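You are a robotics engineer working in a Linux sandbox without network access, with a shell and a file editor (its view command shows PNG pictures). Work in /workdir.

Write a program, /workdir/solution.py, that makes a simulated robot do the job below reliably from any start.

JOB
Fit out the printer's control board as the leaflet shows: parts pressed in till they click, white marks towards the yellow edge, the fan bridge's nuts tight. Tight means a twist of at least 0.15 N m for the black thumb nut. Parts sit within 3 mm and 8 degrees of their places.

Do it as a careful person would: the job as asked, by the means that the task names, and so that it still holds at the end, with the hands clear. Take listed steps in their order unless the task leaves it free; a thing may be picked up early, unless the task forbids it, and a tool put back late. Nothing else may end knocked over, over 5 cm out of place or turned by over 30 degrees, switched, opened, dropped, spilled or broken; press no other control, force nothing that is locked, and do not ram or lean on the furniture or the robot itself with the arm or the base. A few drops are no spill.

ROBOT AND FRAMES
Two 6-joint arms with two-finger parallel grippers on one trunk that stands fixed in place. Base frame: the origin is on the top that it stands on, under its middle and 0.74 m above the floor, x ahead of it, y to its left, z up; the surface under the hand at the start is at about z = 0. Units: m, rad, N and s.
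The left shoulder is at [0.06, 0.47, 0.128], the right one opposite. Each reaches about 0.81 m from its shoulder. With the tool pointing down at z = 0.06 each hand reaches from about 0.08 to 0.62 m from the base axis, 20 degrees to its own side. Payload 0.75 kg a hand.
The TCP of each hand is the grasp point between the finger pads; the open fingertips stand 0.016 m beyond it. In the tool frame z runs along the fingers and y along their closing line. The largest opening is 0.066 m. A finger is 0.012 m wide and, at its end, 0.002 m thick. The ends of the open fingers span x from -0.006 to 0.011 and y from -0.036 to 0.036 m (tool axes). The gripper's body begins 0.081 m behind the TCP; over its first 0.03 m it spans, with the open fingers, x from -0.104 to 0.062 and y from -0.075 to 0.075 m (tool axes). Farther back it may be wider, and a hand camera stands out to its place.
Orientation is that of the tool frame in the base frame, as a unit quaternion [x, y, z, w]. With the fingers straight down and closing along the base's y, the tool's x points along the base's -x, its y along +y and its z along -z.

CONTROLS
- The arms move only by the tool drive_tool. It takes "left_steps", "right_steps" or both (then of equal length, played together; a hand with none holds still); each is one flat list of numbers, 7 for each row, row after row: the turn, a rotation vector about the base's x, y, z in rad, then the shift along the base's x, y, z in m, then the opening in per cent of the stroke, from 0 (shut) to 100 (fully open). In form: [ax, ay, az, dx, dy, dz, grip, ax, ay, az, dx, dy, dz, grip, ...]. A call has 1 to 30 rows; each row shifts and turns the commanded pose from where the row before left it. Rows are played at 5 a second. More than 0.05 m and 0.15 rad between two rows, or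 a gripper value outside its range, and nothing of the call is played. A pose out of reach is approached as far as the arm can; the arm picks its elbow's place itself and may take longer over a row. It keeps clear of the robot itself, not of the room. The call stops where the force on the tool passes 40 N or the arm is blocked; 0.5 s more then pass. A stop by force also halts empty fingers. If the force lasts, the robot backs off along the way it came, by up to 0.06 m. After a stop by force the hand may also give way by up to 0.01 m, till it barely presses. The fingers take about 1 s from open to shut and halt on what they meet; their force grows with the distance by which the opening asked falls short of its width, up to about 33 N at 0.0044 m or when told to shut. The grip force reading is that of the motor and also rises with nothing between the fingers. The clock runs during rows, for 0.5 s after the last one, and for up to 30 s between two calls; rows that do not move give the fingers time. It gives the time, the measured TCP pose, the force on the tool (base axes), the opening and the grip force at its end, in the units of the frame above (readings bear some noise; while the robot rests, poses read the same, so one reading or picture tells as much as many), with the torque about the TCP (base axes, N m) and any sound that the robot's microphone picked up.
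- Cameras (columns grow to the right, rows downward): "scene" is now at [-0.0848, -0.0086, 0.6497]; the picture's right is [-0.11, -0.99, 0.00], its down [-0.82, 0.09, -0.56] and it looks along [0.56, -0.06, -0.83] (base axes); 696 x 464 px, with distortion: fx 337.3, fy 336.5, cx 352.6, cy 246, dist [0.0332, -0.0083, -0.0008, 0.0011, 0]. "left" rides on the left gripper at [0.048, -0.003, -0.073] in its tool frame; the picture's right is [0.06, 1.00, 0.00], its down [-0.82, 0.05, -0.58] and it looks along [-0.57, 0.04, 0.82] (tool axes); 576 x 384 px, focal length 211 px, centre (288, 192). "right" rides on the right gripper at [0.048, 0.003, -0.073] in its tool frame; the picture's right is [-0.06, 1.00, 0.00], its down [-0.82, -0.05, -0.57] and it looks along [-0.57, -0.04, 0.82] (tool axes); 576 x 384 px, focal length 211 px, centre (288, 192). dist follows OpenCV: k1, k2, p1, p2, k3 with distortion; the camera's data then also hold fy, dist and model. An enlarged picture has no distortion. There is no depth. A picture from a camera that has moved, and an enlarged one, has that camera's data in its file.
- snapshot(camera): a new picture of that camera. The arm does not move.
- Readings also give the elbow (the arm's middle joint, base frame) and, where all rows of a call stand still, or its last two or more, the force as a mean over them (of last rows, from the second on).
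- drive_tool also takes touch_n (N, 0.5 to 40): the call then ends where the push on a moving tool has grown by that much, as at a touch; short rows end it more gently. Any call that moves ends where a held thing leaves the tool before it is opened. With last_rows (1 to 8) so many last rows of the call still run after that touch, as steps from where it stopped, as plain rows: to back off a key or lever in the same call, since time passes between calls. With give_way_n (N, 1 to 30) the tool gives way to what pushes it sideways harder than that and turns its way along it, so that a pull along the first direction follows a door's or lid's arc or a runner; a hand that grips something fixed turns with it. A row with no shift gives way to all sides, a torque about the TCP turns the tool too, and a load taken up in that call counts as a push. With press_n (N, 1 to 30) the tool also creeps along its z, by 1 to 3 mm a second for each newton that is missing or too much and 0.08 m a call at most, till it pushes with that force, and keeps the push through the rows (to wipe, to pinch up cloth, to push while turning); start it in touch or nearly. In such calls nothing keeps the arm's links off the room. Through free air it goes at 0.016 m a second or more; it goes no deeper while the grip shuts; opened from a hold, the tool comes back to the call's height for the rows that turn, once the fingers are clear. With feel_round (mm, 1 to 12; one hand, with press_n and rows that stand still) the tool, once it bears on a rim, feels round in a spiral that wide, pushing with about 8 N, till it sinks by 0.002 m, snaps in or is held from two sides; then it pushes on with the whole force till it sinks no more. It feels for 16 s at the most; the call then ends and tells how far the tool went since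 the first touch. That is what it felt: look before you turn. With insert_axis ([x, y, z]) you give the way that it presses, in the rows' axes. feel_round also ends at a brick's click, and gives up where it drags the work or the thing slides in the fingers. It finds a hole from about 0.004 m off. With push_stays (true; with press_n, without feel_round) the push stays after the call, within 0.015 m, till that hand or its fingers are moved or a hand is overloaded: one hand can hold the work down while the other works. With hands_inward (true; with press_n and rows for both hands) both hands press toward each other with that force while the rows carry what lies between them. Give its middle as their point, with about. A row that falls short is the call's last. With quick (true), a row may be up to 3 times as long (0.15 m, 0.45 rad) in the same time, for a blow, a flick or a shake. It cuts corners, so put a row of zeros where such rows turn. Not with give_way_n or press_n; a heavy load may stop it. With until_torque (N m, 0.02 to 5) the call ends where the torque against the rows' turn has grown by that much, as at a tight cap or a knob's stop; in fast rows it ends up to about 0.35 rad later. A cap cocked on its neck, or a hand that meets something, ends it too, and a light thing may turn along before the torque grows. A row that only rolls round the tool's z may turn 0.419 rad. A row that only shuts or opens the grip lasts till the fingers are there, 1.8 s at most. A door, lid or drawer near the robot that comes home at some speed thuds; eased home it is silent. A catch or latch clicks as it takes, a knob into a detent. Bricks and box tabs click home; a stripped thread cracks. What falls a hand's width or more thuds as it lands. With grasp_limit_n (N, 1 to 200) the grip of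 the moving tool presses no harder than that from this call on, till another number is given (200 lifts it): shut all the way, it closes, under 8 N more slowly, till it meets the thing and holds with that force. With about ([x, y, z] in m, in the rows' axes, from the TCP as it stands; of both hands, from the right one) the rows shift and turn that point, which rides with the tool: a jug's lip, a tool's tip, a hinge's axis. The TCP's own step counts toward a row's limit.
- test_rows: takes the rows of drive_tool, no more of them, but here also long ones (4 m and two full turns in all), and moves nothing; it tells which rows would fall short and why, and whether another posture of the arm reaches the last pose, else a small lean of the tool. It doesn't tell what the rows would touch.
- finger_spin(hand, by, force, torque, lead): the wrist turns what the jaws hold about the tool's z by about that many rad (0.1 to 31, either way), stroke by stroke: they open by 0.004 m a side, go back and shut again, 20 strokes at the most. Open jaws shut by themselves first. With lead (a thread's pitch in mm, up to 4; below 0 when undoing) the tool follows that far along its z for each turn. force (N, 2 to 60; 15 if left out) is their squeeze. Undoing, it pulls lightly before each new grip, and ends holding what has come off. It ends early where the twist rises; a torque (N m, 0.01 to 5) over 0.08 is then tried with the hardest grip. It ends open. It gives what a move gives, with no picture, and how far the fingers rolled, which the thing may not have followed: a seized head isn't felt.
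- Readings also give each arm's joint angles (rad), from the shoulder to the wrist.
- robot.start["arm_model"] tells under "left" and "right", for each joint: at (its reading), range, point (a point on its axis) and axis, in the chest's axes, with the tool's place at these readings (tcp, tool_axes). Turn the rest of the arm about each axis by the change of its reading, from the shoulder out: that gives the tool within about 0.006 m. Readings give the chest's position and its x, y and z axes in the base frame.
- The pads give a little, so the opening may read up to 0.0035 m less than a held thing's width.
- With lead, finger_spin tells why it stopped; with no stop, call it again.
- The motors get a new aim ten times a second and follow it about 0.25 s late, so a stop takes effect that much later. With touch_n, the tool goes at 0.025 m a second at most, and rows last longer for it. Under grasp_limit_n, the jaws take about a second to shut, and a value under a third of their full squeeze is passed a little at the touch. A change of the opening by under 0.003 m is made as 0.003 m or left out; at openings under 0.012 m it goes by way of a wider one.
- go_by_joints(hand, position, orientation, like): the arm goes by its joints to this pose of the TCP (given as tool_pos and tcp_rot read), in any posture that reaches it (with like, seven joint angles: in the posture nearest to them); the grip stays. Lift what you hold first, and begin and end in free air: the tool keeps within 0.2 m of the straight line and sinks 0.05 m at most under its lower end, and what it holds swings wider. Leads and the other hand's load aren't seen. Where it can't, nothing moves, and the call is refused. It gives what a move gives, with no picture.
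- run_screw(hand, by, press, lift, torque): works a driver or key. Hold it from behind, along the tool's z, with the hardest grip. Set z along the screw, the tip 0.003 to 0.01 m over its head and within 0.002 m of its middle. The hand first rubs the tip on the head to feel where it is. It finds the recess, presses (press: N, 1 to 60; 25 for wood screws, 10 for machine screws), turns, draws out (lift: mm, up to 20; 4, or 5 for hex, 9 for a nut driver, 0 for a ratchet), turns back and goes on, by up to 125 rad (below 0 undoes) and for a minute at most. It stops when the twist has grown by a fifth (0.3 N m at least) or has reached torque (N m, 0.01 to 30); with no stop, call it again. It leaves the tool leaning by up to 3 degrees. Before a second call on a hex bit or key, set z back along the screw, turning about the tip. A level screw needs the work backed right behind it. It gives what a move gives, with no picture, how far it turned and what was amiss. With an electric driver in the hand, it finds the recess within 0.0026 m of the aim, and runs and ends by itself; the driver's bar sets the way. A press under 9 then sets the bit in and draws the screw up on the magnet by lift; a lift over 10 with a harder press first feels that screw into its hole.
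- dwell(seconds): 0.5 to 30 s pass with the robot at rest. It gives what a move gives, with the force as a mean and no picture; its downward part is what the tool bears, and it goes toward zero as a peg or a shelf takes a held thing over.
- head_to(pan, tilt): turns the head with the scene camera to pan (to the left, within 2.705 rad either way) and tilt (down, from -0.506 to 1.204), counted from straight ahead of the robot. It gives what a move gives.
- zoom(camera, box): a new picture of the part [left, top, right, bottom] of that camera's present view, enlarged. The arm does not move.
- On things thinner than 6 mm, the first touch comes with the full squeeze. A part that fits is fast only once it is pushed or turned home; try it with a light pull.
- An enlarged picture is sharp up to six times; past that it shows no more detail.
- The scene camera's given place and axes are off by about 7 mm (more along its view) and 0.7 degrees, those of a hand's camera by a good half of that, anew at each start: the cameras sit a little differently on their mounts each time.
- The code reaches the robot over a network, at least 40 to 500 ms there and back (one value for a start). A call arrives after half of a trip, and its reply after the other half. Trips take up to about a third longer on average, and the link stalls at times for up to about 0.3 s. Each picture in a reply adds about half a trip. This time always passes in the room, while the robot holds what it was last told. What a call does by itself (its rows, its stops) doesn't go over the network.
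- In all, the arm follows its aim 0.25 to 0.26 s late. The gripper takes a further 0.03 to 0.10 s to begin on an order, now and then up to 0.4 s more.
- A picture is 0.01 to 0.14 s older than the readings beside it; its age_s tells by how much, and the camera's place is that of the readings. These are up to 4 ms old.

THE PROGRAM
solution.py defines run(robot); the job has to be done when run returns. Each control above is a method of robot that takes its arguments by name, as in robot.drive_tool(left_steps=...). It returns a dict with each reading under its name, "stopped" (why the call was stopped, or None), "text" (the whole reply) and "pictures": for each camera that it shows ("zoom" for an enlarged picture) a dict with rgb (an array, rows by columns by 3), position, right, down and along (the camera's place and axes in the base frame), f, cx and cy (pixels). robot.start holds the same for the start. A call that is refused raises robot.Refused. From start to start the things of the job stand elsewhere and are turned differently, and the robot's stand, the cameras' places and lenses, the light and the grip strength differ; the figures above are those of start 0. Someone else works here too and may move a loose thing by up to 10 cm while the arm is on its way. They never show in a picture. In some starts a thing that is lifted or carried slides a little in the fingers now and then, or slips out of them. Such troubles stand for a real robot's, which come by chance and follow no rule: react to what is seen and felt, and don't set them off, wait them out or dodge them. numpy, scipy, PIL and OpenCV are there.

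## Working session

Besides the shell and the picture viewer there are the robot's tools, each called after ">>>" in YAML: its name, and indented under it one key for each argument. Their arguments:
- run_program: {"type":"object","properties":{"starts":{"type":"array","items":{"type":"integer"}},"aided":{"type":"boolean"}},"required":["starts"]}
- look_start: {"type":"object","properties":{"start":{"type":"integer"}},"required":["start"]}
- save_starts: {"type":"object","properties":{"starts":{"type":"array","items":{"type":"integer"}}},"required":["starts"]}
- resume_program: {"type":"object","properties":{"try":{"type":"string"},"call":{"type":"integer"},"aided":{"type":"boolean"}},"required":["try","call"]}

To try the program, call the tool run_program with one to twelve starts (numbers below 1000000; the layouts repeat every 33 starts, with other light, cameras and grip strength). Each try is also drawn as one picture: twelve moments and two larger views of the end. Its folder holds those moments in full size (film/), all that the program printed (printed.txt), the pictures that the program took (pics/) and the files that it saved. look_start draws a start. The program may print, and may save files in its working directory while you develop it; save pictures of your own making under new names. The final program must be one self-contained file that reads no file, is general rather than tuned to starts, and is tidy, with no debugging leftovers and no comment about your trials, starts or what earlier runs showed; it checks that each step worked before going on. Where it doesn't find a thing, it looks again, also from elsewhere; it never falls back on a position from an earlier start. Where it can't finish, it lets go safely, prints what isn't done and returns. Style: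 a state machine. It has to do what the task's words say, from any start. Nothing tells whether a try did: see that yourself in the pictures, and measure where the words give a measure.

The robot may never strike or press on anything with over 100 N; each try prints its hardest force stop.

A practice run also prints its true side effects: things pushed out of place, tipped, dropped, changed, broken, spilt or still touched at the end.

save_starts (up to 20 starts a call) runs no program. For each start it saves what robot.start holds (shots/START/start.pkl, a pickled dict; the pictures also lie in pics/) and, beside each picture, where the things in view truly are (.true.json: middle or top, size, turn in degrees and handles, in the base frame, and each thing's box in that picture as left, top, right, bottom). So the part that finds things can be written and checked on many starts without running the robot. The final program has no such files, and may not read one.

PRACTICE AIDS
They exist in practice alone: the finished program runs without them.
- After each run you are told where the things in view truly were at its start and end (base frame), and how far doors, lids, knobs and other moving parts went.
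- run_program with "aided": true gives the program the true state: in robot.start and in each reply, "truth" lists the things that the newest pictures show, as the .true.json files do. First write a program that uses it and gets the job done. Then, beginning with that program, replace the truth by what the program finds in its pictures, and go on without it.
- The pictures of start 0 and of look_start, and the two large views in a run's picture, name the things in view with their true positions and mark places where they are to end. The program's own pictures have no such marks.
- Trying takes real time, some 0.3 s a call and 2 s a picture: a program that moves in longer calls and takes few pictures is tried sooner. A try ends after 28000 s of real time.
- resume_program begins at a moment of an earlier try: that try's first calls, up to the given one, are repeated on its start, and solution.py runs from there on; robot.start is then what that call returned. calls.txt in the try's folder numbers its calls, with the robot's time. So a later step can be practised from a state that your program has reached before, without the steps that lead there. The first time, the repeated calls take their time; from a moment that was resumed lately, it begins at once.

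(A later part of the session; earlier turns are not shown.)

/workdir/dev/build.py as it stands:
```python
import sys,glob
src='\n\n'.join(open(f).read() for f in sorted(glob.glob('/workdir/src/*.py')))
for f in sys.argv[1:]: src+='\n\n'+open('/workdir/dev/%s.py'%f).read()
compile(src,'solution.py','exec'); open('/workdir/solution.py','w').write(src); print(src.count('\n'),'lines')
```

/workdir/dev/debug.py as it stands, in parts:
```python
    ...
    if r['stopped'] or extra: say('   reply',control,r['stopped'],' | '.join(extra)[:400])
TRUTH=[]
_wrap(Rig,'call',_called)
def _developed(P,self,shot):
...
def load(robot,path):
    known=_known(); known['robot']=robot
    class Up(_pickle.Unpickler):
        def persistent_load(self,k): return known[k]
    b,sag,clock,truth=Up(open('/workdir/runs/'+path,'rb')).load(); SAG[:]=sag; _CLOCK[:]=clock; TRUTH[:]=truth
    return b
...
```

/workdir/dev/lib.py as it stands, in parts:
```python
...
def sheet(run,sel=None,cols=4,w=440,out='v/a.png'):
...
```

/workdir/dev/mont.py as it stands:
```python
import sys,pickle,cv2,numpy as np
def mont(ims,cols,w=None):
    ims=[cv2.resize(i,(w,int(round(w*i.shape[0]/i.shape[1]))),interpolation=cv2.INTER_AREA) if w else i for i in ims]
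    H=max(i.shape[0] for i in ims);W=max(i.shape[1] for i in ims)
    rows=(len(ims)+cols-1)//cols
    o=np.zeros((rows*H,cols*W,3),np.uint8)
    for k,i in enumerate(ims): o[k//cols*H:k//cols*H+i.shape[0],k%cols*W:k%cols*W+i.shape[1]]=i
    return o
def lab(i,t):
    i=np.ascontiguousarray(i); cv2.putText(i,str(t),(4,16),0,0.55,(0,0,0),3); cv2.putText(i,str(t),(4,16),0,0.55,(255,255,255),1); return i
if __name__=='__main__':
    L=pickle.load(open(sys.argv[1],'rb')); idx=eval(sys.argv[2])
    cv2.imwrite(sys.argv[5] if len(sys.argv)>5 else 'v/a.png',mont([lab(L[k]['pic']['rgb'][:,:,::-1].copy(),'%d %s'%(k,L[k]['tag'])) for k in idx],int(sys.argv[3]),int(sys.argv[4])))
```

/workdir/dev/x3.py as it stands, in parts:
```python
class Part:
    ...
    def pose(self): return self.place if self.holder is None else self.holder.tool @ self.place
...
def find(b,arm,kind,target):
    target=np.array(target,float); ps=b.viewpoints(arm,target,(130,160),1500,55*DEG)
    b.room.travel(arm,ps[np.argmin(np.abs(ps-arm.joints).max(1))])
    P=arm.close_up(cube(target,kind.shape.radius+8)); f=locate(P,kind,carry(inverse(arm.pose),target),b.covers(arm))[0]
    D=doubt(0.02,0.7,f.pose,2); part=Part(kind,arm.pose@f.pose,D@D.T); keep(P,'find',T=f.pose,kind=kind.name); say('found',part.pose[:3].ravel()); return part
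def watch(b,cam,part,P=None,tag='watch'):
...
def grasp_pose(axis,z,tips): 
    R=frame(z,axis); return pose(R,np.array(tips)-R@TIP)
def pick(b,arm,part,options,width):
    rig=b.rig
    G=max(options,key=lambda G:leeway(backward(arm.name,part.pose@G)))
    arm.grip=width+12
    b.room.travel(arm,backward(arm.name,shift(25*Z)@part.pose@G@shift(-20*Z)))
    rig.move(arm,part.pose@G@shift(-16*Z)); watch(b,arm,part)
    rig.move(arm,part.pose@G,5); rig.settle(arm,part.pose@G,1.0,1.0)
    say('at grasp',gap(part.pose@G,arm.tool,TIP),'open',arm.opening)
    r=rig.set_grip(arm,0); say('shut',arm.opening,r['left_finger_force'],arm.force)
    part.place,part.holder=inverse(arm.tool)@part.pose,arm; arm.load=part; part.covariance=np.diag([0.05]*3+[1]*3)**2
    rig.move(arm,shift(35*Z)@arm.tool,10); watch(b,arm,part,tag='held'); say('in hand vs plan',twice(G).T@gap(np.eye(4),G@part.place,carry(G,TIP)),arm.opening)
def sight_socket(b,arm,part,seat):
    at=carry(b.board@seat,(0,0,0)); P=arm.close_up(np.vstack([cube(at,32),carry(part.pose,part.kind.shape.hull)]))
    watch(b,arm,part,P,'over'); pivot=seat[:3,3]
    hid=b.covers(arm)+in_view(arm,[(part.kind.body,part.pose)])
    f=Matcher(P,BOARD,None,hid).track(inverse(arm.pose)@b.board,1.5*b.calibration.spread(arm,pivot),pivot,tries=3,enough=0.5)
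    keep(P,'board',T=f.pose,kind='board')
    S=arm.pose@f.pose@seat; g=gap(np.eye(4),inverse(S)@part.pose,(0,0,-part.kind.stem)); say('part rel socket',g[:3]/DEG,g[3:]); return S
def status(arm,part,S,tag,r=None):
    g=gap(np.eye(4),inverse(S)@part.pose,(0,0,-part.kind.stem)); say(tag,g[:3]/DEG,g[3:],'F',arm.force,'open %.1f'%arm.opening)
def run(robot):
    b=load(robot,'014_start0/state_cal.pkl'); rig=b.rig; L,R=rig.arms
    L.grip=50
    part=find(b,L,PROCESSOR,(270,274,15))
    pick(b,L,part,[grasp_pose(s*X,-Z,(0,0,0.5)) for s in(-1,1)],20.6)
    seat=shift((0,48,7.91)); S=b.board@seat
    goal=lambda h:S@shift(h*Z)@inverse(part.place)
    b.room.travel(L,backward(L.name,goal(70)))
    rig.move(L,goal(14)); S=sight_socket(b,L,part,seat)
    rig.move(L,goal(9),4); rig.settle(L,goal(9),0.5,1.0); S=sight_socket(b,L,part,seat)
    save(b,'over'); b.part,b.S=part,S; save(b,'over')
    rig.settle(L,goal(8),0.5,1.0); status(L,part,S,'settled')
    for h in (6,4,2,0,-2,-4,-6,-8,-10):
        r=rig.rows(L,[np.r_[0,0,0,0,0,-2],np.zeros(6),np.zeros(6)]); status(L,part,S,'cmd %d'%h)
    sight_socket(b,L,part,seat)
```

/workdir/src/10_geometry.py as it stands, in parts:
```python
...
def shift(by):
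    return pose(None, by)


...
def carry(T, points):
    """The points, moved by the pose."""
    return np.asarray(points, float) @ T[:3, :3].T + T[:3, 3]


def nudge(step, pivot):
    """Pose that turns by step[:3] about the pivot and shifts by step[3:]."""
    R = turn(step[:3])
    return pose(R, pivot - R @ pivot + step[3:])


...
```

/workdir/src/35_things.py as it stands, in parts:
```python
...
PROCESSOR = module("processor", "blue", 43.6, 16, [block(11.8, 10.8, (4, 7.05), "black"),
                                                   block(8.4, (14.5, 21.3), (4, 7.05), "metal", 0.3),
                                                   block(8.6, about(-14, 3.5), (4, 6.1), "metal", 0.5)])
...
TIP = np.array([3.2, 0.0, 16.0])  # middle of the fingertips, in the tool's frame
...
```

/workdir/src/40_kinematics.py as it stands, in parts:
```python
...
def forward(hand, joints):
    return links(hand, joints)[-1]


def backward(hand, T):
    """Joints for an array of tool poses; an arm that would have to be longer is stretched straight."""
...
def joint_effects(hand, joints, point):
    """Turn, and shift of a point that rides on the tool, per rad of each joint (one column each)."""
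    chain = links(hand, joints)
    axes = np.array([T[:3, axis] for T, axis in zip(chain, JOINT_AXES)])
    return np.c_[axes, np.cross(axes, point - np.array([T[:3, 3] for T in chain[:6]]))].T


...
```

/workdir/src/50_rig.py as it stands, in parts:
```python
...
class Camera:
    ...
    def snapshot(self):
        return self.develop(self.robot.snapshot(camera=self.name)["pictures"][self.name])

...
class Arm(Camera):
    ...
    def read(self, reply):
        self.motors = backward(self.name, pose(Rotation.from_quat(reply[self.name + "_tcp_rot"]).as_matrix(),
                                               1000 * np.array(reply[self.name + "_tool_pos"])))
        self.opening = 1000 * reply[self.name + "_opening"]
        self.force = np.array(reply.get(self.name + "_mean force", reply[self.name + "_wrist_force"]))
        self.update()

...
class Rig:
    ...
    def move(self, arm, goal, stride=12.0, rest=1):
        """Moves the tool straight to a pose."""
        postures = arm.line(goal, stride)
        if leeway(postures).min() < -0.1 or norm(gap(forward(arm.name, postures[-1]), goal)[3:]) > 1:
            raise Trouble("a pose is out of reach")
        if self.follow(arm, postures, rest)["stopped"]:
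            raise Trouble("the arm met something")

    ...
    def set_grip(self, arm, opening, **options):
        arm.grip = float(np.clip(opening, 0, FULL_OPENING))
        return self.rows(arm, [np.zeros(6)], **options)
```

View /workdir/v/a.png

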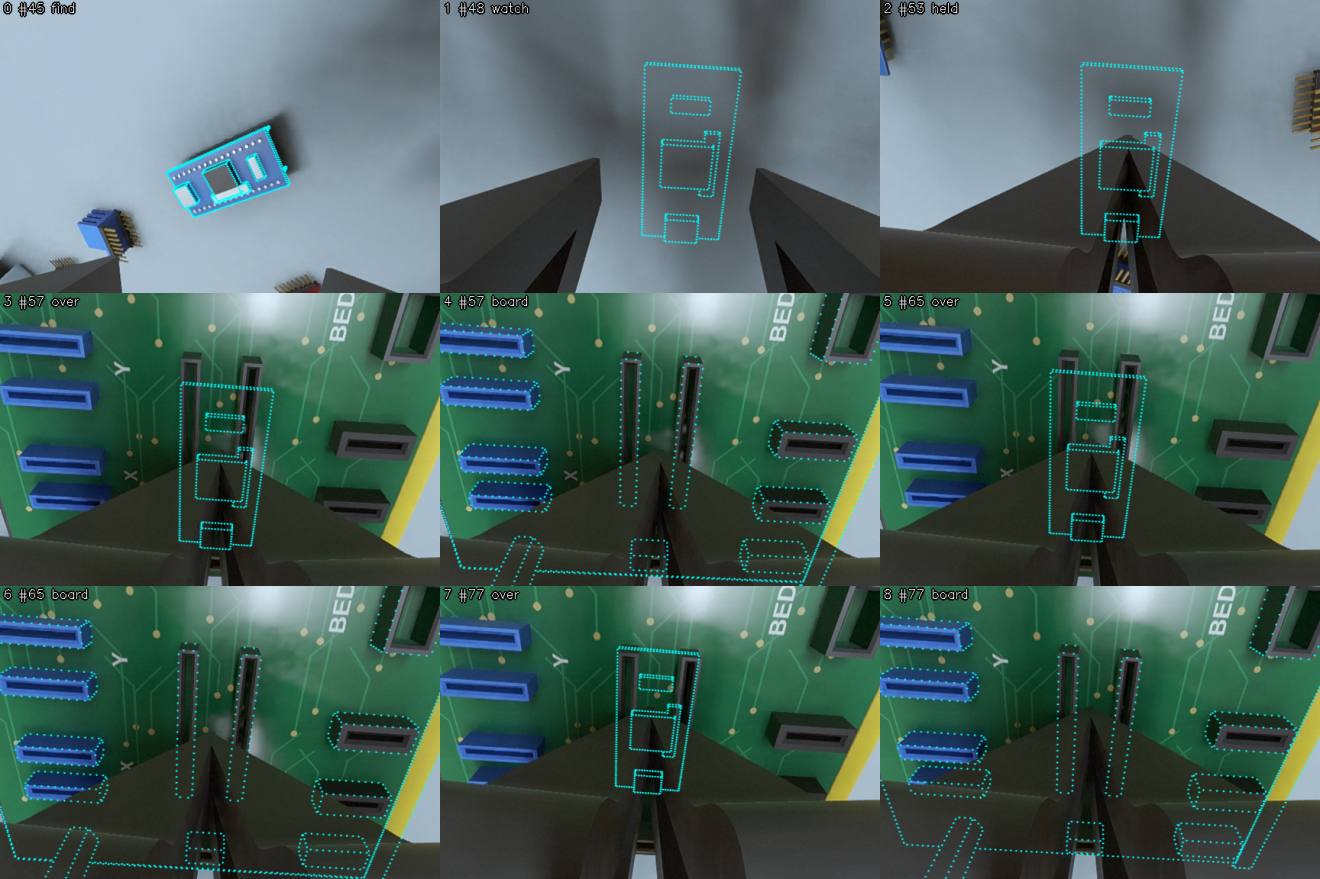

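```bash
cd /workdir && python3 - <<'E'
p='dev/x3.py'; s=open(p).read()
s=s.replace("rig.move(arm,part.pose@G@shift(-16*Z)); watch(b,arm,part)\n","rig.move(arm,part.pose@G@shift(-16*Z))\n    if watch(b,arm,part).edges<0.3: return False\n")
s=s.replace("carry(G,TIP)),arm.opening)\n","carry(G,TIP)),arm.opening); return True\n")
s=s.replace('''    part=find(b,L,PROCESSOR,(270,274,15))
    pick(b,L,part,[grasp_pose(s*X,-Z,(0,0,0.5)) for s in(-1,1)],20.6)
''','''    for k in range(3):
        part=find(b,L,PROCESSOR,true_at(b,'processor'))
        if pick(b,L,part,[grasp_pose(s*X,-Z,(0,0,0.5)) for s in(-1,1)],20.6): break
        rig.move(L,shift(50*Z)@L.tool,20)
''')
s=s.replace("def run(robot):",'''def true_at(b,name,k=0):
    r=b.rig.robot.snapshot(camera='scene'); _CLOCK[1]+=1
    t=r['truth']; t=t['things'] if isinstance(t,dict) else t
    return np.array([x['centre'] for x in t if name in x['name']][k])*1000+[5,0,-1]
def run(robot):''')
open(p,'w').write(s)
E
python3 dev/build.py debug x3
```

```text
1513 lines
```

>>> resume_program:
  try: "014_start0"
  call: 43
  aided: true

```text
start 0: the program ran to its end; ended at 163 s after 40 calls; force stops 0; side effects: cb cpu is still touched; picture: runs/016_start0/film.png
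truly, at the start (base frame, m): fan bridge middle [0.385, 0.245, 0.016], turned -90.0 degrees; blue driver module middle [0.255, 0.2, 0.016], turned -123.0 degrees; blue driver module middle [0.261, 0.388, 0.012], turned 67.0 degrees; gold driver module middle [0.259, 0.14, 0.016], turned -19.0 degrees; gold driver module middle [0.334, 0.378, 0.012], turned 90.0 degrees; red driver module middle [0.333, 0.262, 0.016], turned 0.0 degrees; processor module middle [0.265, 0.274, 0.015], turned 78.0 degrees; wireless module middle [0.446, 0.289, 0.009], turned 135.0 degrees; plug-in relay middle [0.082, 0.29, 0.008], turned -135.0 degrees; plug-in relay middle [0.082, 0.13, 0.008], turned 13.0 degrees; red fuse middle [0.152, -0.218, 0.011], turned 135.0 degrees; blue fuse middle [0.232, -0.191, 0.011], turned -176.0 degrees; yellow fuse middle [0.285, -0.245, 0.011], turned -3.0 degrees; green terminal block middle [0.316, -0.367, 0.015], turned -116.0 degrees; green terminal block middle [0.155, -0.313, 0.015], turned -96.0 degrees; orange terminal block middle [0.091, -0.132, 0.007], turned 165.0 degrees
truly, at the end (base frame, m): fan bridge middle [0.385, 0.245, 0.016], turned -90.0 degrees; blue driver module middle [0.255, 0.2, 0.016], turned -123.0 degrees; blue driver module middle [0.261, 0.388, 0.012], turned 67.0 degrees; gold driver module middle [0.259, 0.14, 0.016], turned -19.0 degrees; gold driver module middle [0.334, 0.378, 0.012], turned 90.0 degrees; red driver module middle [0.333, 0.262, 0.016], turned 0.0 degrees; processor module middle [0.288, 0.047, 0.076], turned -90.0 degrees; wireless module middle [0.446, 0.289, 0.009], turned 135.0 degrees; plug-in relay middle [0.082, 0.29, 0.008], turned -135.0 degrees; plug-in relay middle [0.082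, 0.13, 0.008], turned 13.0 degrees; red fuse middle [0.152, -0.218, 0.011], turned 134.0 degrees; blue fuse middle [0.232, -0.191, 0.011], turned -176.0 degrees; yellow fuse middle [0.285, -0.245, 0.011], turned -3.0 degrees; green terminal block middle [0.316, -0.367, 0.015], turned -116.0 degrees; green terminal block middle [0.155, -0.313, 0.015], turned -96.0 degrees; orange terminal block middle [0.091, -0.132, 0.007], turned 165.0 degrees
```

```bash
cd /workdir && cat runs/016_start0/log.txt | cut -c1-230 | tail -32; python3 -c "
exec(open('dev/lib.py').read()); sheet('016_start0',range(2,12),cols=3)"
```

```text
[ 113 #49]    track left 49 processor e 0.01 c 0.27 seen 260 moved [-0.1  -0.05 -0.1 ] [-0.61  0.95 -0.42] sd [8.39 8.91 1.53] [0.86 1.93 4.37]
[ 118 #53]    track left 53 processor e 0.72 c 0.71 seen 243 moved [-0.1   0.85 -0.04] [-0.09 -0.09  0.33] sd [0.87 1.56 0.28] [0.18 0.22 0.62]
[ 118 #53]    track left 53 processor e 0.47 c 0.59 seen 258 moved [ 0.18  0.08 -0.07] [-0.    0.02 -0.04] sd [1.11 1.77 0.31] [0.19 0.23 0.7 ]
[ 118 #53]    track left 53 processor e 0.48 c 0.61 seen 113 moved [ 0.63  2.86 -0.68] [-0.06 -0.07  0.1 ] sd [12.32  0.91  0.39] [0.11 2.12 4.52]
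[ 118 #53]    track left 53 processor e 0.44 c 0.57 seen 105 moved [-0.61 -2.9  -0.68] [ 0.06 -0.14  0.11] sd [21.97  1.13  0.36] [0.12 2.22 8.11]
[ 118 #53] found [ -0.97  -0.24   0.04 203.45   0.24  -0.97   0.01 318.03   0.04   0.02   1.    11.55]
[ 122 #56]    track left 56 processor e 0.63 c 0.81 seen 259 moved [ 0.42  0.34 -0.04] [-0.28 -0.12  0.82] sd [0.56 1.36 0.22] [0.1  0.14 0.3 ]
[ 126 #58] at grasp [ 0.01 -0.   -0.01 -0.06 -0.23 -0.55] open 33.0
[ 127 #59] shut 19.400000000000002 32.9 [ 1.62 -1.31 -0.38]
[ 129 #61]    track left 61 processor e 0.65 c 0.74 seen 241 moved [-0.91  2.38 -0.32] [-0.47 -0.12  0.69] sd [0.48 0.98 0.19] [0.07 0.16 0.29]
[ 129 #61] in hand vs plan [-0.03  0.01 -0.   -0.07  0.28 -1.13] 19.400000000000002
[ 140 #65]    track left 65 processor e 0.66 c 0.93 seen 260 moved [0.12 0.03 0.05] [ 0.06 -0.38  0.72] sd [0.48 0.98 0.19] [0.07 0.16 0.28]
[ 140 #65]    track left 65 BOARD e 0.82 c 0.89 seen 552 moved [ 0.09 -0.12 -0.08] [-0.26 -0.28 -0.72] sd [0.1  0.12 0.05] [0.06 0.04 0.09]
[ 140 #65] part rel socket [0.09 0.52 0.38] [-2.11  0.64 12.19]
[ 142 #67]    track left 67 processor e 0.69 c 0.92 seen 252 moved [ 0.13 -0.05 -0.04] [ 0.05 -0.19  0.38] sd [0.48 1.03 0.2 ] [0.07 0.16 0.28]
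[ 142 #67]    track left 67 BOARD e 0.83 c 0.90 seen 525 moved [ 0.05 -0.08 -0.07] [-0.39 -0.33 -0.95] sd [0.1  0.12 0.05] [0.06 0.04 0.1 ]
[ 142 #67] part rel socket [-0.04 -0.07 -0.52] [-0.06  0.16  9.19]
[ 142 #67] saved over
[ 142 #67] saved over
[ 149 #73] settled [-0.31  0.02  0.09] [0.31 0.4  6.78] F [ 1.9 -5.1  1.3] open 19.4
[ 151 #74] cmd 6 [-0.47 -0.14 -0.01] [0.34 0.21 6.54] F [ 2.01 -4.82  0.8 ] open 19.4
[ 152 #75] cmd 4 [-0.63 -0.13 -0.02] [0.23 0.36 6.45] F [ 1.85 -4.6   1.76] open 19.4
[ 154 #76] cmd 2 [-0.71 -0.21 -0.03] [0.25 0.32 6.18] F [ 1.62 -3.67  1.75] open 19.4
[ 155 #77] cmd 0 [-0.79 -0.29 -0.04] [ 0.36 -0.03  5.81] F [ 0.17 -2.03  2.91] open 19.4
[ 156 #78] cmd -2 [-1.03 -0.36 -0.15] [ 0.44 -0.63  4.84] F [ 0.26 -2.44  6.08] open 19.4
[ 158 #79] cmd -4 [-1.2  -0.52 -0.17] [ 0.48 -0.71  4.8 ] F [ 0.09 -1.84  7.83] open 19.4
[ 159 #80] cmd -6 [-1.36 -0.52 -0.18] [ 0.47 -0.76  4.71] F [-0.55 -0.07  9.29] open 19.4
[ 161 #81] cmd -8 [-1.44 -0.6  -0.19] [ 0.49 -0.81  4.64] F [-0.92  0.62 10.77] open 19.4
[ 162 #82] cmd -10 [-1.68 -0.67 -0.21] [ 0.49 -0.8   4.58] F [-1.42  2.16 12.48] open 19.4
[ 162 #83]    track left 83 processor e 0.66 c 0.91 seen 255 moved [ 0.17  0.12 -0.09] [ 0.01 -0.07  0.25] sd [0.53 1.09 0.19] [0.07 0.18 0.31]
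[ 162 #83]    track left 83 BOARD e 0.83 c 0.86 seen 481 moved [ 0.02 -0.1  -0.15] [ 0.02 -0.55 -1.  ] sd [0.1  0.13 0.05] [0.07 0.04 0.1 ]
[ 162 #83] part rel socket [-1.61 -0.64 -0.15] [ 0.08 -0.59  4.69]
11 pictures
```

View /workdir/v/a.png

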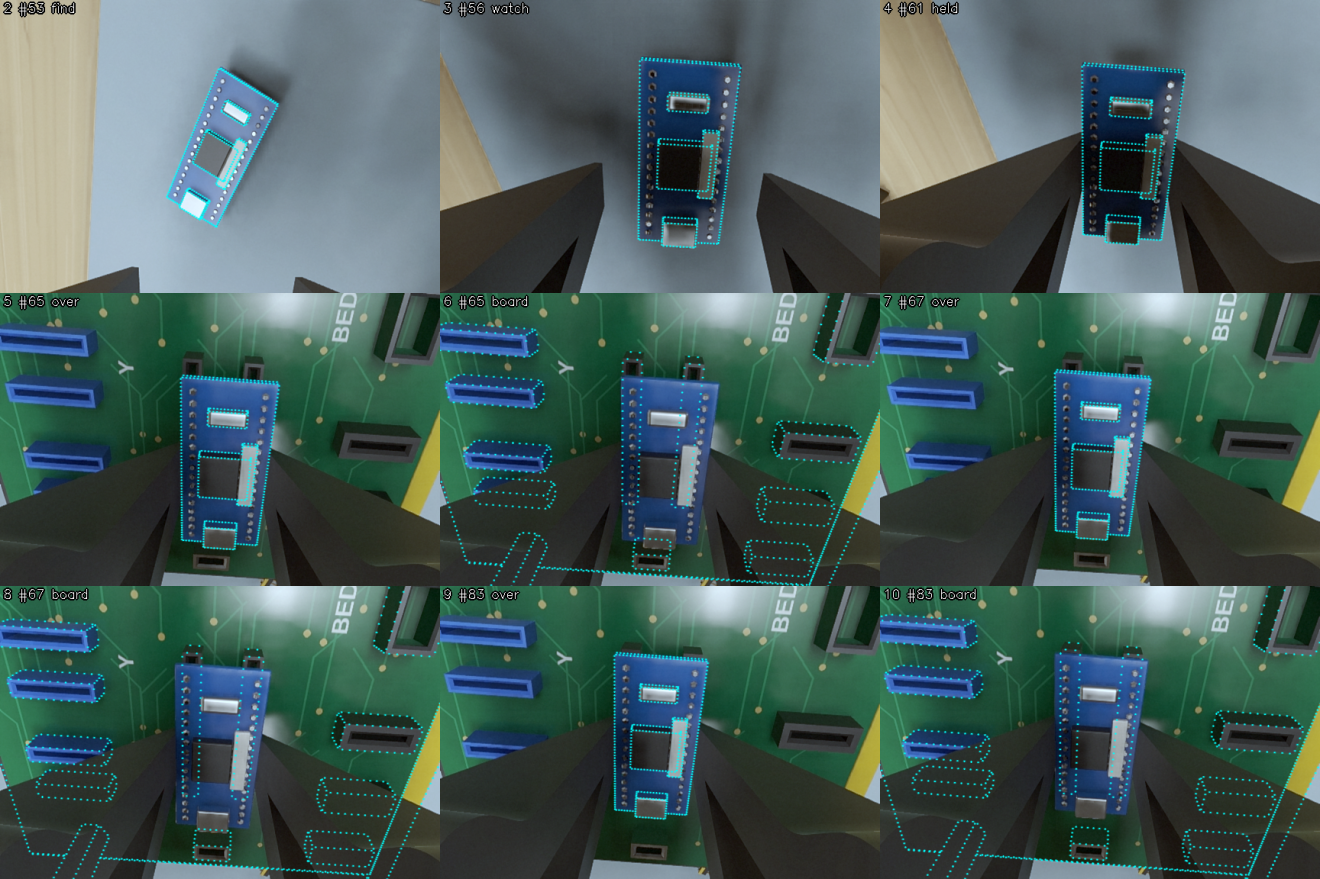

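```bash
cd /workdir && python3 - <<'E'
s=open('dev/x3.py').read()
open('dev/h3.py','w').write(s[:s.index('def run(robot):')])
open('dev/x4.py','w').write('''
def run(robot):
    b=load(robot,'016_start0/state_over.pkl'); rig=b.rig; L,R=rig.arms; part,S=b.part,b.S; seat=shift((0,48,7.91))
    status(L,part,S,'start')
    for n,rows in ((5,5),(10,5),(20,5),(30,5),(30,10)):
        r=rig.rows(L,[np.zeros(6)]*rows,press_n=n,insert_axis=[0,0,-1]); status(L,part,S,'press %d'%n)
    sight_socket(b,L,part,seat)
    rig.rows(L,[np.zeros(6)]*3); status(L,part,S,'rest')
    rig.set_grip(L,32);  status(L,part,S,'open')
    rig.rows(L,[np.r_[0,0,0,0,0,10]]*3); status(L,part,S,'up')
    part.holder=None; part.place=S; part.covariance=np.diag([0.05]*3+[1,1,3])**2; L.load=None
    sight_socket(b,L,part,seat)
''')
E
python3 dev/build.py debug h3 x4
```

```text
1510 lines
```

>>> resume_program:
  try: "016_start0"
  call: 67
  aided: true

```text
start 0: the program ran to its end; ended at 157 s after 10 calls; force stops 0; side effects: none; picture: runs/017_start0/film.png
truly, at the start (base frame, m): fan bridge middle [0.385, 0.245, 0.016], turned -90.0 degrees; blue driver module middle [0.255, 0.2, 0.016], turned -123.0 degrees; blue driver module middle [0.261, 0.388, 0.012], turned 67.0 degrees; gold driver module middle [0.259, 0.14, 0.016], turned -19.0 degrees; gold driver module middle [0.334, 0.378, 0.012], turned 90.0 degrees; red driver module middle [0.333, 0.262, 0.016], turned 0.0 degrees; processor module middle [0.265, 0.274, 0.015], turned 78.0 degrees; wireless module middle [0.446, 0.289, 0.009], turned 135.0 degrees; plug-in relay middle [0.082, 0.29, 0.008], turned -135.0 degrees; plug-in relay middle [0.082, 0.13, 0.008], turned 13.0 degrees; red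 fuse middle [0.152, -0.218, 0.011], turned 135.0 degrees; blue fuse middle [0.232, -0.191, 0.011], turned -176.0 degrees; yellow fuse middle [0.285, -0.245, 0.011], turned -3.0 degrees; green terminal block middle [0.316, -0.367, 0.015], turned -116.0 degrees; green terminal block middle [0.155, -0.313, 0.015], turned -96.0 degrees; orange terminal block middle [0.091, -0.132, 0.007], turned 165.0 degrees
truly, at the end (base frame, m): fan bridge middle [0.385, 0.245, 0.016], turned -90.0 degrees; blue driver module middle [0.255, 0.2, 0.016], turned -123.0 degrees; blue driver module middle [0.261, 0.388, 0.012], turned 67.0 degrees; gold driver module middle [0.259, 0.14, 0.016], turned -19.0 degrees; gold driver module middle [0.334, 0.378, 0.012], turned 90.0 degrees; red driver module middle [0.333, 0.262, 0.016], turned 0.0 degrees; processor module middle [0.288, 0.047, 0.074], turned -91.0 degrees; wireless module middle [0.446, 0.289, 0.009], turned 135.0 degrees; plug-in relay middle [0.082, 0.29, 0.008], turned -135.0 degrees; plug-in relay middle [0.082, 0.13, 0.008], turned 13.0 degrees; red fuse middle [0.152, -0.218, 0.011], turned 135.0 degrees; blue fuse middle [0.232, -0.191, 0.011], turned -176.0 degrees; yellow fuse middle [0.285, -0.245, 0.011], turned -3.0 degrees; green terminal block middle [0.316, -0.367, 0.015], turned -116.0 degrees; green terminal block middle [0.155, -0.314, 0.015], turned -96.0 degrees; orange terminal block middle [0.091, -0.132, 0.007], turned 165.0 degrees
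```

```bash
cd /workdir && cat runs/017_start0/log.txt | cut -c1-330 | tail -32; tail -12 runs/017_start0/calls.txt | cut -c1-150
```

```text
[ 142 #67] start [-0.04 -0.07 -0.52] [-0.06  0.16  9.19] F [ 0.1 -0.4  1.6] open 19.4
[ 144 #68] press 5 [-0.29 -0.3  -0.66] [-0.16 -0.58  5.26] F [-0.68  0.91  6.24] open 19.4
[ 146 #69] press 10 [-0.29 -0.3  -0.66] [-0.16 -0.58  5.26] F [-0.94  1.52 11.75] open 19.4
[ 147 #70] press 20 [-0.54 -0.37 -0.63] [-0.07 -0.37  2.9 ] F [-3.13  6.   17.39] open 19.4
[ 149 #71] press 30 [-1.02 -0.67 -0.77] [ 0.08 -0.09  1.82] F [-5.92 10.85 29.27] open 19.4
[ 152 #72] press 30 [-1.18 -0.67 -0.78] [ 0.17 -0.24  1.83] F [-6.31 11.47 31.5 ] open 19.4
[ 152 #73]    track left 73 processor e 0.25 c 0.85 seen 246 moved [-0.02 -0.07  0.06] [ 0.02 -0.05  0.01] sd [2.1  2.09 0.58] [0.18 0.54 0.88]
[ 152 #73]    track left 73 BOARD e 0.85 c 0.84 seen 464 moved [ 0.05 -0.08 -0.04] [-0.3  -0.54 -1.04] sd [0.1  0.14 0.06] [0.07 0.05 0.1 ]
[ 152 #73] part rel socket [-1.17 -0.68 -0.8 ] [ 0.08 -0.04  1.93]
[ 154 #74] rest [-1.18 -0.67 -0.77] [ 0.27 -0.35  1.85] F [-5.29 10.6  30.69] open 19.4
[ 155 #75] open [-1.71 -1.4  -0.89] [ 6.49 -0.61  2.48] F [-2.49  8.17 26.82] open 32.5
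[ 157 #76] up [ 0.44 -0.07 -0.44] [-0.25  0.8   5.66] F [-1.4  3.6 -1.7] open 32.3
[ 157 #77]    track left 77 processor e 0.69 c 0.92 seen 256 moved [-7.29 -0.22 -0.69] [ 0.29 -0.8   2.97] sd [0.42 0.82 0.2 ] [0.06 0.19 0.28]
[ 157 #77]    track left 77 BOARD e 0.82 c 0.85 seen 511 moved [ 0.03 -0.11 -0.09] [-0.12 -0.97 -1.13] sd [0.09 0.13 0.06] [0.07 0.04 0.09]
[ 157 #77] part rel socket [-7.02 -0.12 -0.64] [-0.07 -0.6   2.83]
66 141.5 s drive_tool
67 141.8 s zoom
68 143.7 s drive_tool
69 145.5 s drive_tool
70 147.3 s drive_tool
71 149.1 s drive_tool
72 151.8 s drive_tool
73 152.3 s zoom
74 154.0 s drive_tool
75 155.2 s drive_tool
76 156.6 s drive_tool
77 156.9 s zoom
```

```bash
cd /workdir && python3 -c "
exec(open('dev/lib.py').read()); sheet('017_start0',[0,2],cols=2,w=760)"
```

```text
4 pictures
```

View /workdir/v/a.png

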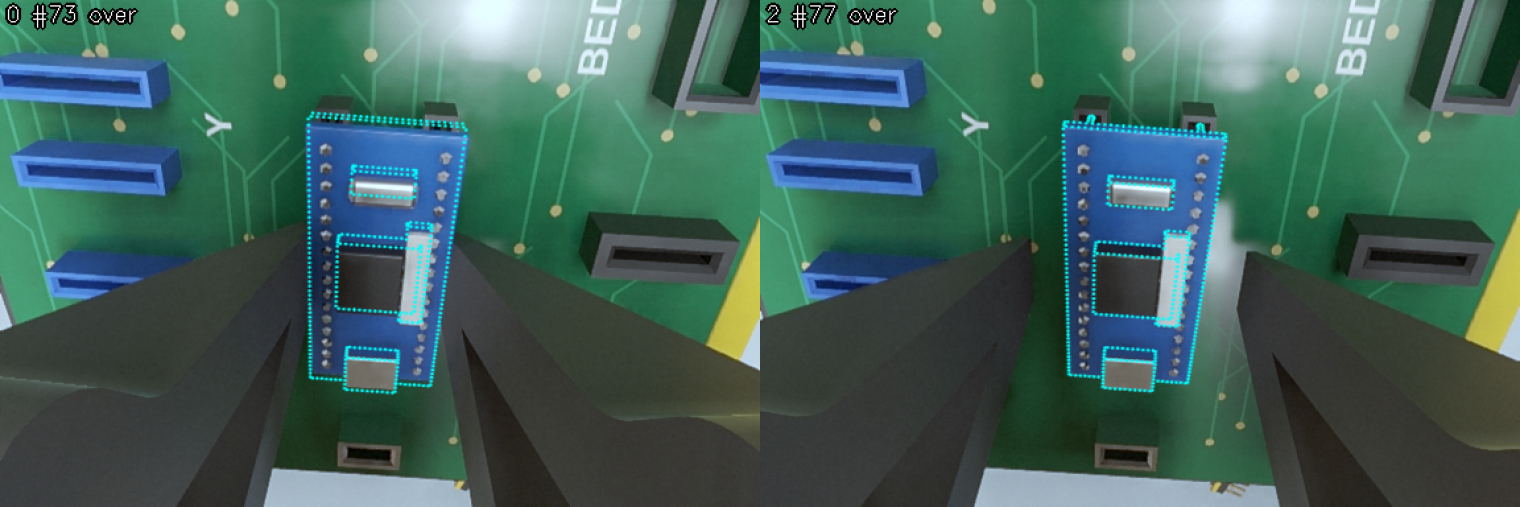

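```bash
cd /workdir && python3 - <<'E'
p='dev/debug.py'; s=open(p).read()
s=s.replace("TRUTH=[]\n","""    _pickle.dump(dict(n=_CLOCK[1],control=control,args=k,clock=r['clock'],stopped=r['stopped'],arms={a.name:dict(motors=a.motors,joints=a.joints,aim=a.aim,tool=a.tool,force=a.force,torque=np.array(r[a.name+'_torque']),opening=a.opening) for a in self.arms}),_CALLS); _CALLS.flush()
TRUTH=[]; _CALLS=open('calls.pkl','wb')
""",1)
open(p,'w').write(s)
open('dev/x4.py','w').write('''
def run(robot):
    b=load(robot,'016_start0/state_over.pkl'); rig=b.rig; L,R=rig.arms; part,S=b.part,b.S; seat=shift((0,48,7.91))
    status(L,part,S,'start')
    r=rig.rows(L,[np.zeros(6)]*5,press_n=25,insert_axis=[0,0,-1],feel_round=3); status(L,part,S,'feel')
    part.covariance=np.diag([0.05]*3+[1,1,1])**2
    sight_socket(b,L,part,seat)
    rig.rows(L,[np.zeros(6)]*3); status(L,part,S,'rest')
    rig.set_grip(L,32);  status(L,part,S,'open')
    rig.rows(L,[np.r_[0,0,0,0,0,10]]*3); status(L,part,S,'up')
    part.holder=None; part.place=S; part.covariance=np.diag([0.05]*3+[1,1,3])**2; L.load=None
    sight_socket(b,L,part,seat)
''')
E
python3 dev/build.py debug h3 x4
```

```text
1511 lines
```

>>> resume_program:
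  try: "016_start0"
  call: 67

```text
start 0: the program ran to its end; ended at 165 s after 6 calls; force stops 0; side effects: none; picture: runs/018_start0/film.png
truly, at the start (base frame, m): fan bridge middle [0.385, 0.245, 0.016], turned -90.0 degrees; blue driver module middle [0.255, 0.2, 0.016], turned -123.0 degrees; blue driver module middle [0.261, 0.388, 0.012], turned 67.0 degrees; gold driver module middle [0.259, 0.14, 0.016], turned -19.0 degrees; gold driver module middle [0.334, 0.378, 0.012], turned 90.0 degrees; red driver module middle [0.333, 0.262, 0.016], turned 0.0 degrees; processor module middle [0.265, 0.274, 0.015], turned 78.0 degrees; wireless module middle [0.446, 0.289, 0.009], turned 135.0 degrees; plug-in relay middle [0.082, 0.29, 0.008], turned -135.0 degrees; plug-in relay middle [0.082, 0.13, 0.008], turned 13.0 degrees; red fuse middle [0.152, -0.218, 0.011], turned 135.0 degrees; blue fuse middle [0.232, -0.191, 0.011], turned -176.0 degrees; yellow fuse middle [0.285, -0.245, 0.011], turned -3.0 degrees; green terminal block middle [0.316, -0.367, 0.015], turned -116.0 degrees; green terminal block middle [0.155, -0.313, 0.015], turned -96.0 degrees; orange terminal block middle [0.091, -0.132, 0.007], turned 165.0 degrees
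truly, at the end (base frame, m): fan bridge middle [0.385, 0.245, 0.016], turned -90.0 degrees; blue driver module middle [0.255, 0.2, 0.016], turned -123.0 degrees; blue driver module middle [0.261, 0.388, 0.012], turned 67.0 degrees; gold driver module middle [0.259, 0.14, 0.016], turned -19.0 degrees; gold driver module middle [0.334, 0.378, 0.012], turned 90.0 degrees; red driver module middle [0.333, 0.262, 0.016], turned 0.0 degrees; processor module middle [0.288, 0.048, 0.074], turned -90.0 degrees; wireless module middle [0.446, 0.289, 0.009], turned 135.0 degrees; plug-in relay middle [0.082, 0.29, 0.008], turned -135.0 degrees; plug-in relay middle [0.082, 0.13, 0.008], turned 13.0 degrees; red fuse middle [0.152, -0.218, 0.011], turned 135.0 degrees; blue fuse middle [0.232, -0.191, 0.011], turned -176.0 degrees; yellow fuse middle [0.285, -0.245, 0.011], turned -3.0 degrees; green terminal block middle [0.316, -0.367, 0.015], turned -116.0 degrees; green terminal block middle [0.155, -0.313, 0.015], turned -96.0 degrees; orange terminal block middle [0.091, -0.132, 0.007], turned 165.0 degrees
```

```bash
cd /workdir && cat runs/018_start0/log.txt | cut -c1-430 | tail -32
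```

```text
[ 142 #67] start [-0.04 -0.07 -0.52] [-0.06  0.16  9.19] F [ 0.1 -0.4  1.6] open 19.4
[ 159 #68]    reply drive_tool stopped in row 5 (left hand): it sank and bears again, or is held from two sides; the commanded pose is now the measured one the left tool went since the first touch: [-0.0005, 0.0013, -0.0031] | stopped in row 5 (left hand): it sank and bears again, or is held from two sides; the commanded pose is now the measured one
[ 159 #68] feel [-2.28 -1.53 -0.32] [ 0.1  -0.07  2.28] F [ 0.22  0.1  10.6 ] open 19.4
[ 159 #69]    track left 69 processor e 0.68 c 0.92 seen 251 moved [-0.41  0.08 -0.01] [ 0.02 -0.15  0.36] sd [0.52 1.01 0.2 ] [0.07 0.17 0.3 ]
[ 159 #69]    track left 69 BOARD e 0.84 c 0.82 seen 469 moved [ 0.04 -0.09 -0.06] [-0.28 -0.49 -0.95] sd [0.1  0.14 0.06] [0.08 0.04 0.1 ]
[ 159 #69] part rel socket [-2.63 -1.46 -0.36] [-0.02 -0.03  2.55]
[ 161 #70] rest [-2.64 -1.46 -0.34] [ 0.1  -0.2   2.55] F [-0.61  0.89 -2.03] open 19.4
[ 162 #71] open [-2.56 -1.54 -0.34] [0.54 0.02 2.66] F [ 0.48 -0.48 -0.43] open 32.3
[ 164 #72] up [-1.73 -1.13 -0.07] [ 0.37 -0.49 20.9 ] F [ 0.3 -1.8 -2.1] open 32.3
[ 164 #73]    track left 73 processor e 0.72 c 0.92 seen 259 moved [-2.65 -0.99 -0.39] [-0.14 -0.06  2.44] sd [0.61 1.11 0.19] [0.08 0.18 0.34]
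[ 164 #73]    track left 73 BOARD e 0.79 c 0.80 seen 520 moved [ 0.01 -0.09 -0.1 ] [-0.33 -0.65 -1.18] sd [0.1  0.15 0.05] [0.07 0.04 0.11]
[ 164 #73] part rel socket [-2.43 -0.81 -0.35] [-0.07  0.05  2.42]
```

```bash
cd /workdir && cat > dev/x4.py <<'E'
def run(robot):
    b=load(robot,'016_start0/state_over.pkl'); rig=b.rig; L,R=rig.arms; part,S=b.part,b.S; seat=shift((0,48,7.91))
    L.read(robot.start); cmd=forward('left',L.motors); _CLOCK[1]+=1
    status(L,part,S,'start'); out=[]
    z=np.zeros(6)
    steps=[[0,0,0,0,0,-10],[0,0,0,4,0,0],[0,0,0,-8,0,0],[0,0,0,4,4,0],[0,0,0,0,-8,0],[0,0,.03,0,4,0],[0,0,-.06,0,0,0],[.03,0,.03,0,0,0],[-.06,0,0,0,0,0],[.03,.03,0,0,0,0],[0,-.06,0,0,0,0],[0,.03,0,0,0,0]]
    steps+=[[0,0,0,1,-2,-5]]*8
    for s in steps:
        s=np.array(s,float); r=rig.rows(L,[s,z,z,z]); cmd=nudge(s,cmd[:3,3])@cmd
        out.append((backward('left',cmd),L.motors,L.force,np.array(r['left_torque']))); status(L,part,S,str(s))
        if r['stopped']: out.pop(); break
    _pickle.dump(out,open('stiff.pkl','wb'))
    part.covariance=np.diag([0.05]*3+[1,1,1])**2
    sight_socket(b,L,part,seat)
E
python3 dev/build.py debug h3 x4
```

```text
1513 lines
```

>>> resume_program:
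  try: "018_start0"
  call: 68

```text
start 0: the program ran to its end; ended at 184 s after 16 calls; force stops 1, the hardest at 40 N; side effects: cb base is still touched; cb cpu is still touched; picture: runs/019_start0/film.png
truly, at the start (base frame, m): fan bridge middle [0.385, 0.245, 0.016], turned -90.0 degrees; blue driver module middle [0.255, 0.2, 0.016], turned -123.0 degrees; blue driver module middle [0.261, 0.388, 0.012], turned 67.0 degrees; gold driver module middle [0.259, 0.14, 0.016], turned -19.0 degrees; gold driver module middle [0.334, 0.378, 0.012], turned 90.0 degrees; red driver module middle [0.333, 0.262, 0.016], turned 0.0 degrees; processor module middle [0.265, 0.274, 0.015], turned 78.0 degrees; wireless module middle [0.446, 0.289, 0.009], turned 135.0 degrees; plug-in relay middle [0.082, 0.29, 0.008], turned -135.0 degrees; plug-in relay middle [0.082, 0.13, 0.008], turned 13.0 degrees; red fuse middle [0.152, -0.218, 0.011], turned 135.0 degrees; blue fuse middle [0.232, -0.191, 0.011], turned -176.0 degrees; yellow fuse middle [0.285, -0.245, 0.011], turned -3.0 degrees; green terminal block middle [0.316, -0.367, 0.015], turned -116.0 degrees; green terminal block middle [0.155, -0.313, 0.015], turned -96.0 degrees; orange terminal block middle [0.091, -0.132, 0.007], turned 165.0 degrees
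truly, at the end (base frame, m): fan bridge middle [0.385, 0.245, 0.016], turned -90.0 degrees; blue driver module middle [0.256, 0.2, 0.016], turned -123.0 degrees; blue driver module middle [0.261, 0.388, 0.012], turned 67.0 degrees; gold driver module middle [0.259, 0.14, 0.016], turned -19.0 degrees; gold driver module middle [0.334, 0.378, 0.012], turned 90.0 degrees; red driver module middle [0.333, 0.262, 0.016], turned 0.0 degrees; processor module middle [0.288, 0.047, 0.074], turned -90.0 degrees; wireless module middle [0.446, 0.289, 0.009], turned 135.0 degrees; plug-in relay middle [0.082, 0.29, 0.008], turned -135.0 degrees; plug-in relay middle [0.082, 0.13, 0.008], turned 13.0 degrees; red fuse middle [0.152, -0.219, 0.011], turned 135.0 degrees; blue fuse middle [0.232, -0.192, 0.011], turned -176.0 degrees; yellow fuse middle [0.285, -0.246, 0.011], turned -3.0 degrees; green terminal block middle [0.316, -0.368, 0.015], turned -116.0 degrees; green terminal block middle [0.155, -0.314, 0.015], turned -96.0 degrees; orange terminal block middle [0.091, -0.132, 0.007], turned 165.0 degrees
```

```bash
cd /workdir && cat runs/019_start0/log.txt | cut -c1-430 | tail -32; cat > /tmp/t.py <<'E'
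exec(open('/workdir/dev/lib.py').read())
D=pickle.load(open('/workdir/runs/019_start0/stiff.pkl','rb'))
e=np.array([a-q for a,q,F,T in D]); tau=[]
for a,q,F,T in D:
    J=joint_effects('left',q,forward('left',q)[:3,3]); tau.append(-(J[:3].T@T+J[3:].T@F/1000))
tau=np.array(tau)
for k in range(6):
    c=np.polyfit(e[:,k],tau[:,k],1); print(k,c,'res',np.std(tau[:,k]-np.polyval(c,e[:,k])).round(3),'range',np.ptp(tau[:,k]).round(2))
E
python3 /tmp/t.py
```

```text
[ 142 #68] start [-2.29 -1.53 -0.32] [-0.01 -0.17  2.18] F [ 0.17  0.09 10.57] open 19.4
[ 161 #69] [  0.   0.   0.   0.   0. -10.] [-2.53 -1.61 -0.34] [-0.   -0.27  2.22] F [-2.17  4.19 14.06] open 19.4
[ 162 #70] [0. 0. 0. 4. 0. 0.] [-2.59 -1.53 -0.58] [ 0.05 -0.37  2.2 ] F [-5.94  9.07 10.81] open 19.4
[ 164 #71] [ 0.  0.  0. -8.  0.  0.] [-2.84 -1.76 -0.53] [ 0.1  -0.3   2.19] F [ 0.04  2.01 13.45] open 19.4
[ 166 #72] [0. 0. 0. 4. 4. 0.] [-3.01 -1.92 -0.55] [ 0.14 -0.39  2.25] F [ 0.2  -0.65 12.84] open 19.4
[ 167 #73] [ 0.  0.  0.  0. -8.  0.] [-2.43 -1.53 -0.57] [ 0.06 -0.52  2.19] F [-6.3  12.68 11.77] open 19.4
[ 169 #74] [0.   0.   0.03 0.   4.   0.  ] [-2.64 -1.69  0.22] [ 0.14 -0.52  2.25] F [-1.5   2.96 13.1 ] open 19.4
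[ 170 #75] [ 0.    0.   -0.06  0.    0.    0.  ] [-2.78 -1.84 -0.37] [ 0.14 -0.6   2.21] F [-2.24  3.53 13.43] open 19.4
[ 172 #76] [0.03 0.   0.03 0.   0.   0.  ] [-1.43 -1.95 -0.37] [ 0.08 -0.28  2.31] F [-3.09  5.27  8.1 ] open 19.4
[ 174 #77] [-0.06  0.    0.    0.    0.    0.  ] [-4.06 -1.82 -0.2 ] [ 0.24 -0.8   2.43] F [-1.56  3.53 13.95] open 19.4
[ 175 #78] [0.03 0.03 0.   0.   0.   0.  ] [-3.29 -0.64 -0.17] [ 0.24 -0.81  2.32] F [-3.08  6.61  8.86] open 19.4
[ 177 #79] [ 0.   -0.06  0.    0.    0.    0.  ] [-2.6  -3.05 -0.25] [ 0.42 -0.79  2.54] F [-2.79  4.64 14.8 ] open 19.4
[ 178 #80] [0.   0.03 0.   0.   0.   0.  ] [-2.96 -2.32 -0.31] [ 0.37 -0.86  2.46] F [-2.72  5.41 10.61] open 19.4
[ 180 #81] [ 0.  0.  0.  1. -2. -5.] [-2.88 -2.24 -0.31] [ 0.35 -0.91  2.43] F [-7.23 13.54 16.75] open 19.4
[ 182 #82] [ 0.  0.  0.  1. -2. -5.] [-2.88 -2.24 -0.31] [ 0.35 -0.91  2.43] F [-10.73  20.41  23.15] open 19.4
[ 183 #83]    reply drive_tool stopped in row 3 (left hand): the force on the tool passed its limit at 40 N (the readings are from after the stop); the commanded pose is now the measured one stops so far: 1, the hardest at 40 N | stopped in row 3 (left hand): the force on the tool passed its limit at 40 N (the readings are from after the stop); the commanded pose is now the measured one
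[ 183 #83] [ 0.  0.  0.  1. -2. -5.] [-2.88 -2.08 -0.13] [ 0.42 -0.98  2.49] F [-14.19  26.76  26.49] open 19.4
[ 183 #84]    track left 84 processor e 0.67 c 0.94 seen 254 moved [0.35 0.15 0.1 ] [0.02 0.03 0.35] sd [0.52 1.06 0.22] [0.08 0.18 0.32]
[ 183 #84]    track left 84 BOARD e 0.83 c 0.82 seen 469 moved [-0.02 -0.11 -0.05] [-0.01 -0.99 -0.89] sd [0.1  0.14 0.06] [0.08 0.04 0.1 ]
[ 183 #84] part rel socket [-2.45 -1.92 -0.05] [ 0.03 -0.19  2.71]
0 [31.4 -0.1] res 0.14 range 0.66
1 [80.92  4.17] res 1.222 range 6.01
2 [153.99   0.45] res 0.516 range 4.36
3 [14.98  0.07] res 0.088 range 0.35
4 [50.66 -0.78] res 1.066 range 4.58
5 [ 6.3  -0.01] res 0.05 range 0.39
```

```bash
cd /workdir && cat > /tmp/t.py <<'E'
exec(open('/workdir/dev/lib.py').read())
D=pickle.load(open('/workdir/runs/019_start0/stiff.pkl','rb'))
e=np.array([a-q for a,q,F,T in D])
for sg in (1,-1):
  tau=[]
  for a,q,F,T in D:
    J=joint_effects('left',q,forward('left',q)[:3,3]); tau.append(-(sg*J[:3].T@T+J[3:].T@F/1000))
  tau=np.array(tau)
  for k in range(6):
    c=np.polyfit(e[:,k],tau[:,k],1); print(k,c,'res',np.std(tau[:,k]-np.polyval(c,e[:,k])).round(3),'range',np.ptp(tau[:,k]).round(2))
  if sg==1: print(np.c_[e*1000,tau,[d[3] for d in D]])
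print(D[0][1])
E
python3 /tmp/t.py
```

```text
0 [31.4 -0.1] res 0.14 range 0.66
1 [80.92  4.17] res 1.222 range 6.01
2 [153.99   0.45] res 0.516 range 4.36
3 [14.98  0.07] res 0.088 range 0.35
4 [50.66 -0.78] res 1.066 range 4.58
5 [ 6.3  -0.01] res 0.05 range 0.39
[[ -0.33  13.51  13.02   0.58 -22.13   0.19  -0.09   6.07   2.41   0.07  -1.2    0.03   0.27   0.2    0.02]
 [  6.18  19.9    2.51   2.59 -17.32   1.74   0.32   4.54  -0.07   0.2   -2.2    0.04   0.07   0.07   0.04]
 [ -8.24  11.2   16.37   1.09 -17.13 -10.78  -0.35   5.91   3.11  -0.04  -0.58  -0.12   0.22   0.27  -0.13]
 [  4.09   8.9   20.09  -0.4  -14.34   2.02   0.11   5.76   3.68   0.12  -0.06  -0.03   0.23   0.17  -0.04]
 [ -4.74  22.51  -1.75   1.42 -18.46  -8.82  -0.31   4.93  -0.68  -0.09  -2.79  -0.01   0.01   0.05  -0.01]
 [ -0.3   13.58  12.89   0.6  -20.84 -19.89   0.11   5.72   2.58   0.06  -0.88  -0.16   0.21   0.21  -0.17]
 [  0.73  16.97   6.99  -1.91 -12.89  31.88  -0.11   5.75   2.34   0.18  -1.12   0.23   0.32   0.2    0.22]
 [  0.13  20.3    2.06   0.88  -6.46  -1.51   0.06   3.71   0.75   0.08  -1.04  -0.    -0.16  -0.04   0.  ]
 [  1.89  13.29  13.76  -6.56 -22.46   9.67  -0.16   5.98   2.6    0.04  -1.03   0.01   0.34   0.23  -0.01]
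 [  1.06  24.15  -3.43  -3.97   3.45   4.64  -0.24   4.03   0.65  -0.12  -1.24  -0.02  -0.11  -0.12  -0.01]
 [ -1.48  11.27  16.47   4.2  -25.96   0.12  -0.01   6.31   2.36   0.23  -1.38   0.1    0.28   0.35   0.09]
 [  3.19  20.45   1.68  -8.14  -5.08   7.2   -0.09   4.78   1.4   -0.04  -1.08  -0.03  -0.03  -0.03  -0.03]
 [  2.77  31.77   0.74  -7.65 -17.39   6.94  -0.11   7.22   0.44  -0.05  -2.96  -0.02   0.03   0.    -0.02]
 [  2.49  44.75  -3.03  -7.75 -26.6    6.97  -0.26   9.73  -0.11  -0.05  -4.64  -0.     0.17   0.14  -0.01]]
0 [44.14 -0.11] res 0.209 range 1.0
1 [62.03  4.89] res 1.554 range 6.77
2 [192.58   0.53] res 0.547 range 4.86
3 [-1.82 -0.03] res 0.087 range 0.33
4 [14.85 -1.  ] res 1.276 range 4.72
5 [-6.3   0.01] res 0.05 range 0.39
[-1.05  0.42  1.45 -0.03  1.24 -2.66]
```

```bash
cd /workdir && cat > /tmp/t.py <<'E'
exec(open('/workdir/dev/lib.py').read())
D=pickle.load(open('/workdir/runs/019_start0/stiff.pkl','rb'))
e=np.array([a-q for a,q,F,T in D]); tau=[]
for a,q,F,T in D:
    J=joint_effects('left',q,forward('left',q)[:3,3]); tau.append(-(J[:3].T@T+J[3:].T@F/1000))
tau=np.array(tau)
for idx in ([1,2,4],[0,3,5]):
    A=np.c_[e[:,idx],np.ones(len(e))]; c=np.linalg.lstsq(A,tau[:,idx],rcond=None)[0]; print(c.T,np.std(tau[:,idx]-A@c,0))
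print(J[:,[1,2,4]])
E
python3 /tmp/t.py
```

```text
[[217.81 197.84 -42.59  -0.57]
 [ 52.66 232.38  67.99  -0.04]
 [-58.84  75.33  78.94   0.29]] [0.34 0.33 0.16]
[[49.26 29.48 -3.1  -0.05]
 [13.84 24.9   4.2   0.07]
 [-0.41 11.73  8.21  0.  ]] [0.06 0.05 0.03]
[[   0.87    0.87    0.86]
 [   0.5     0.5     0.5 ]
 [   0.      0.     -0.02]
 [ -19.57 -143.72 -100.22]
 [  34.31  252.    172.57]
 [-468.92 -293.58   -7.56]]
```

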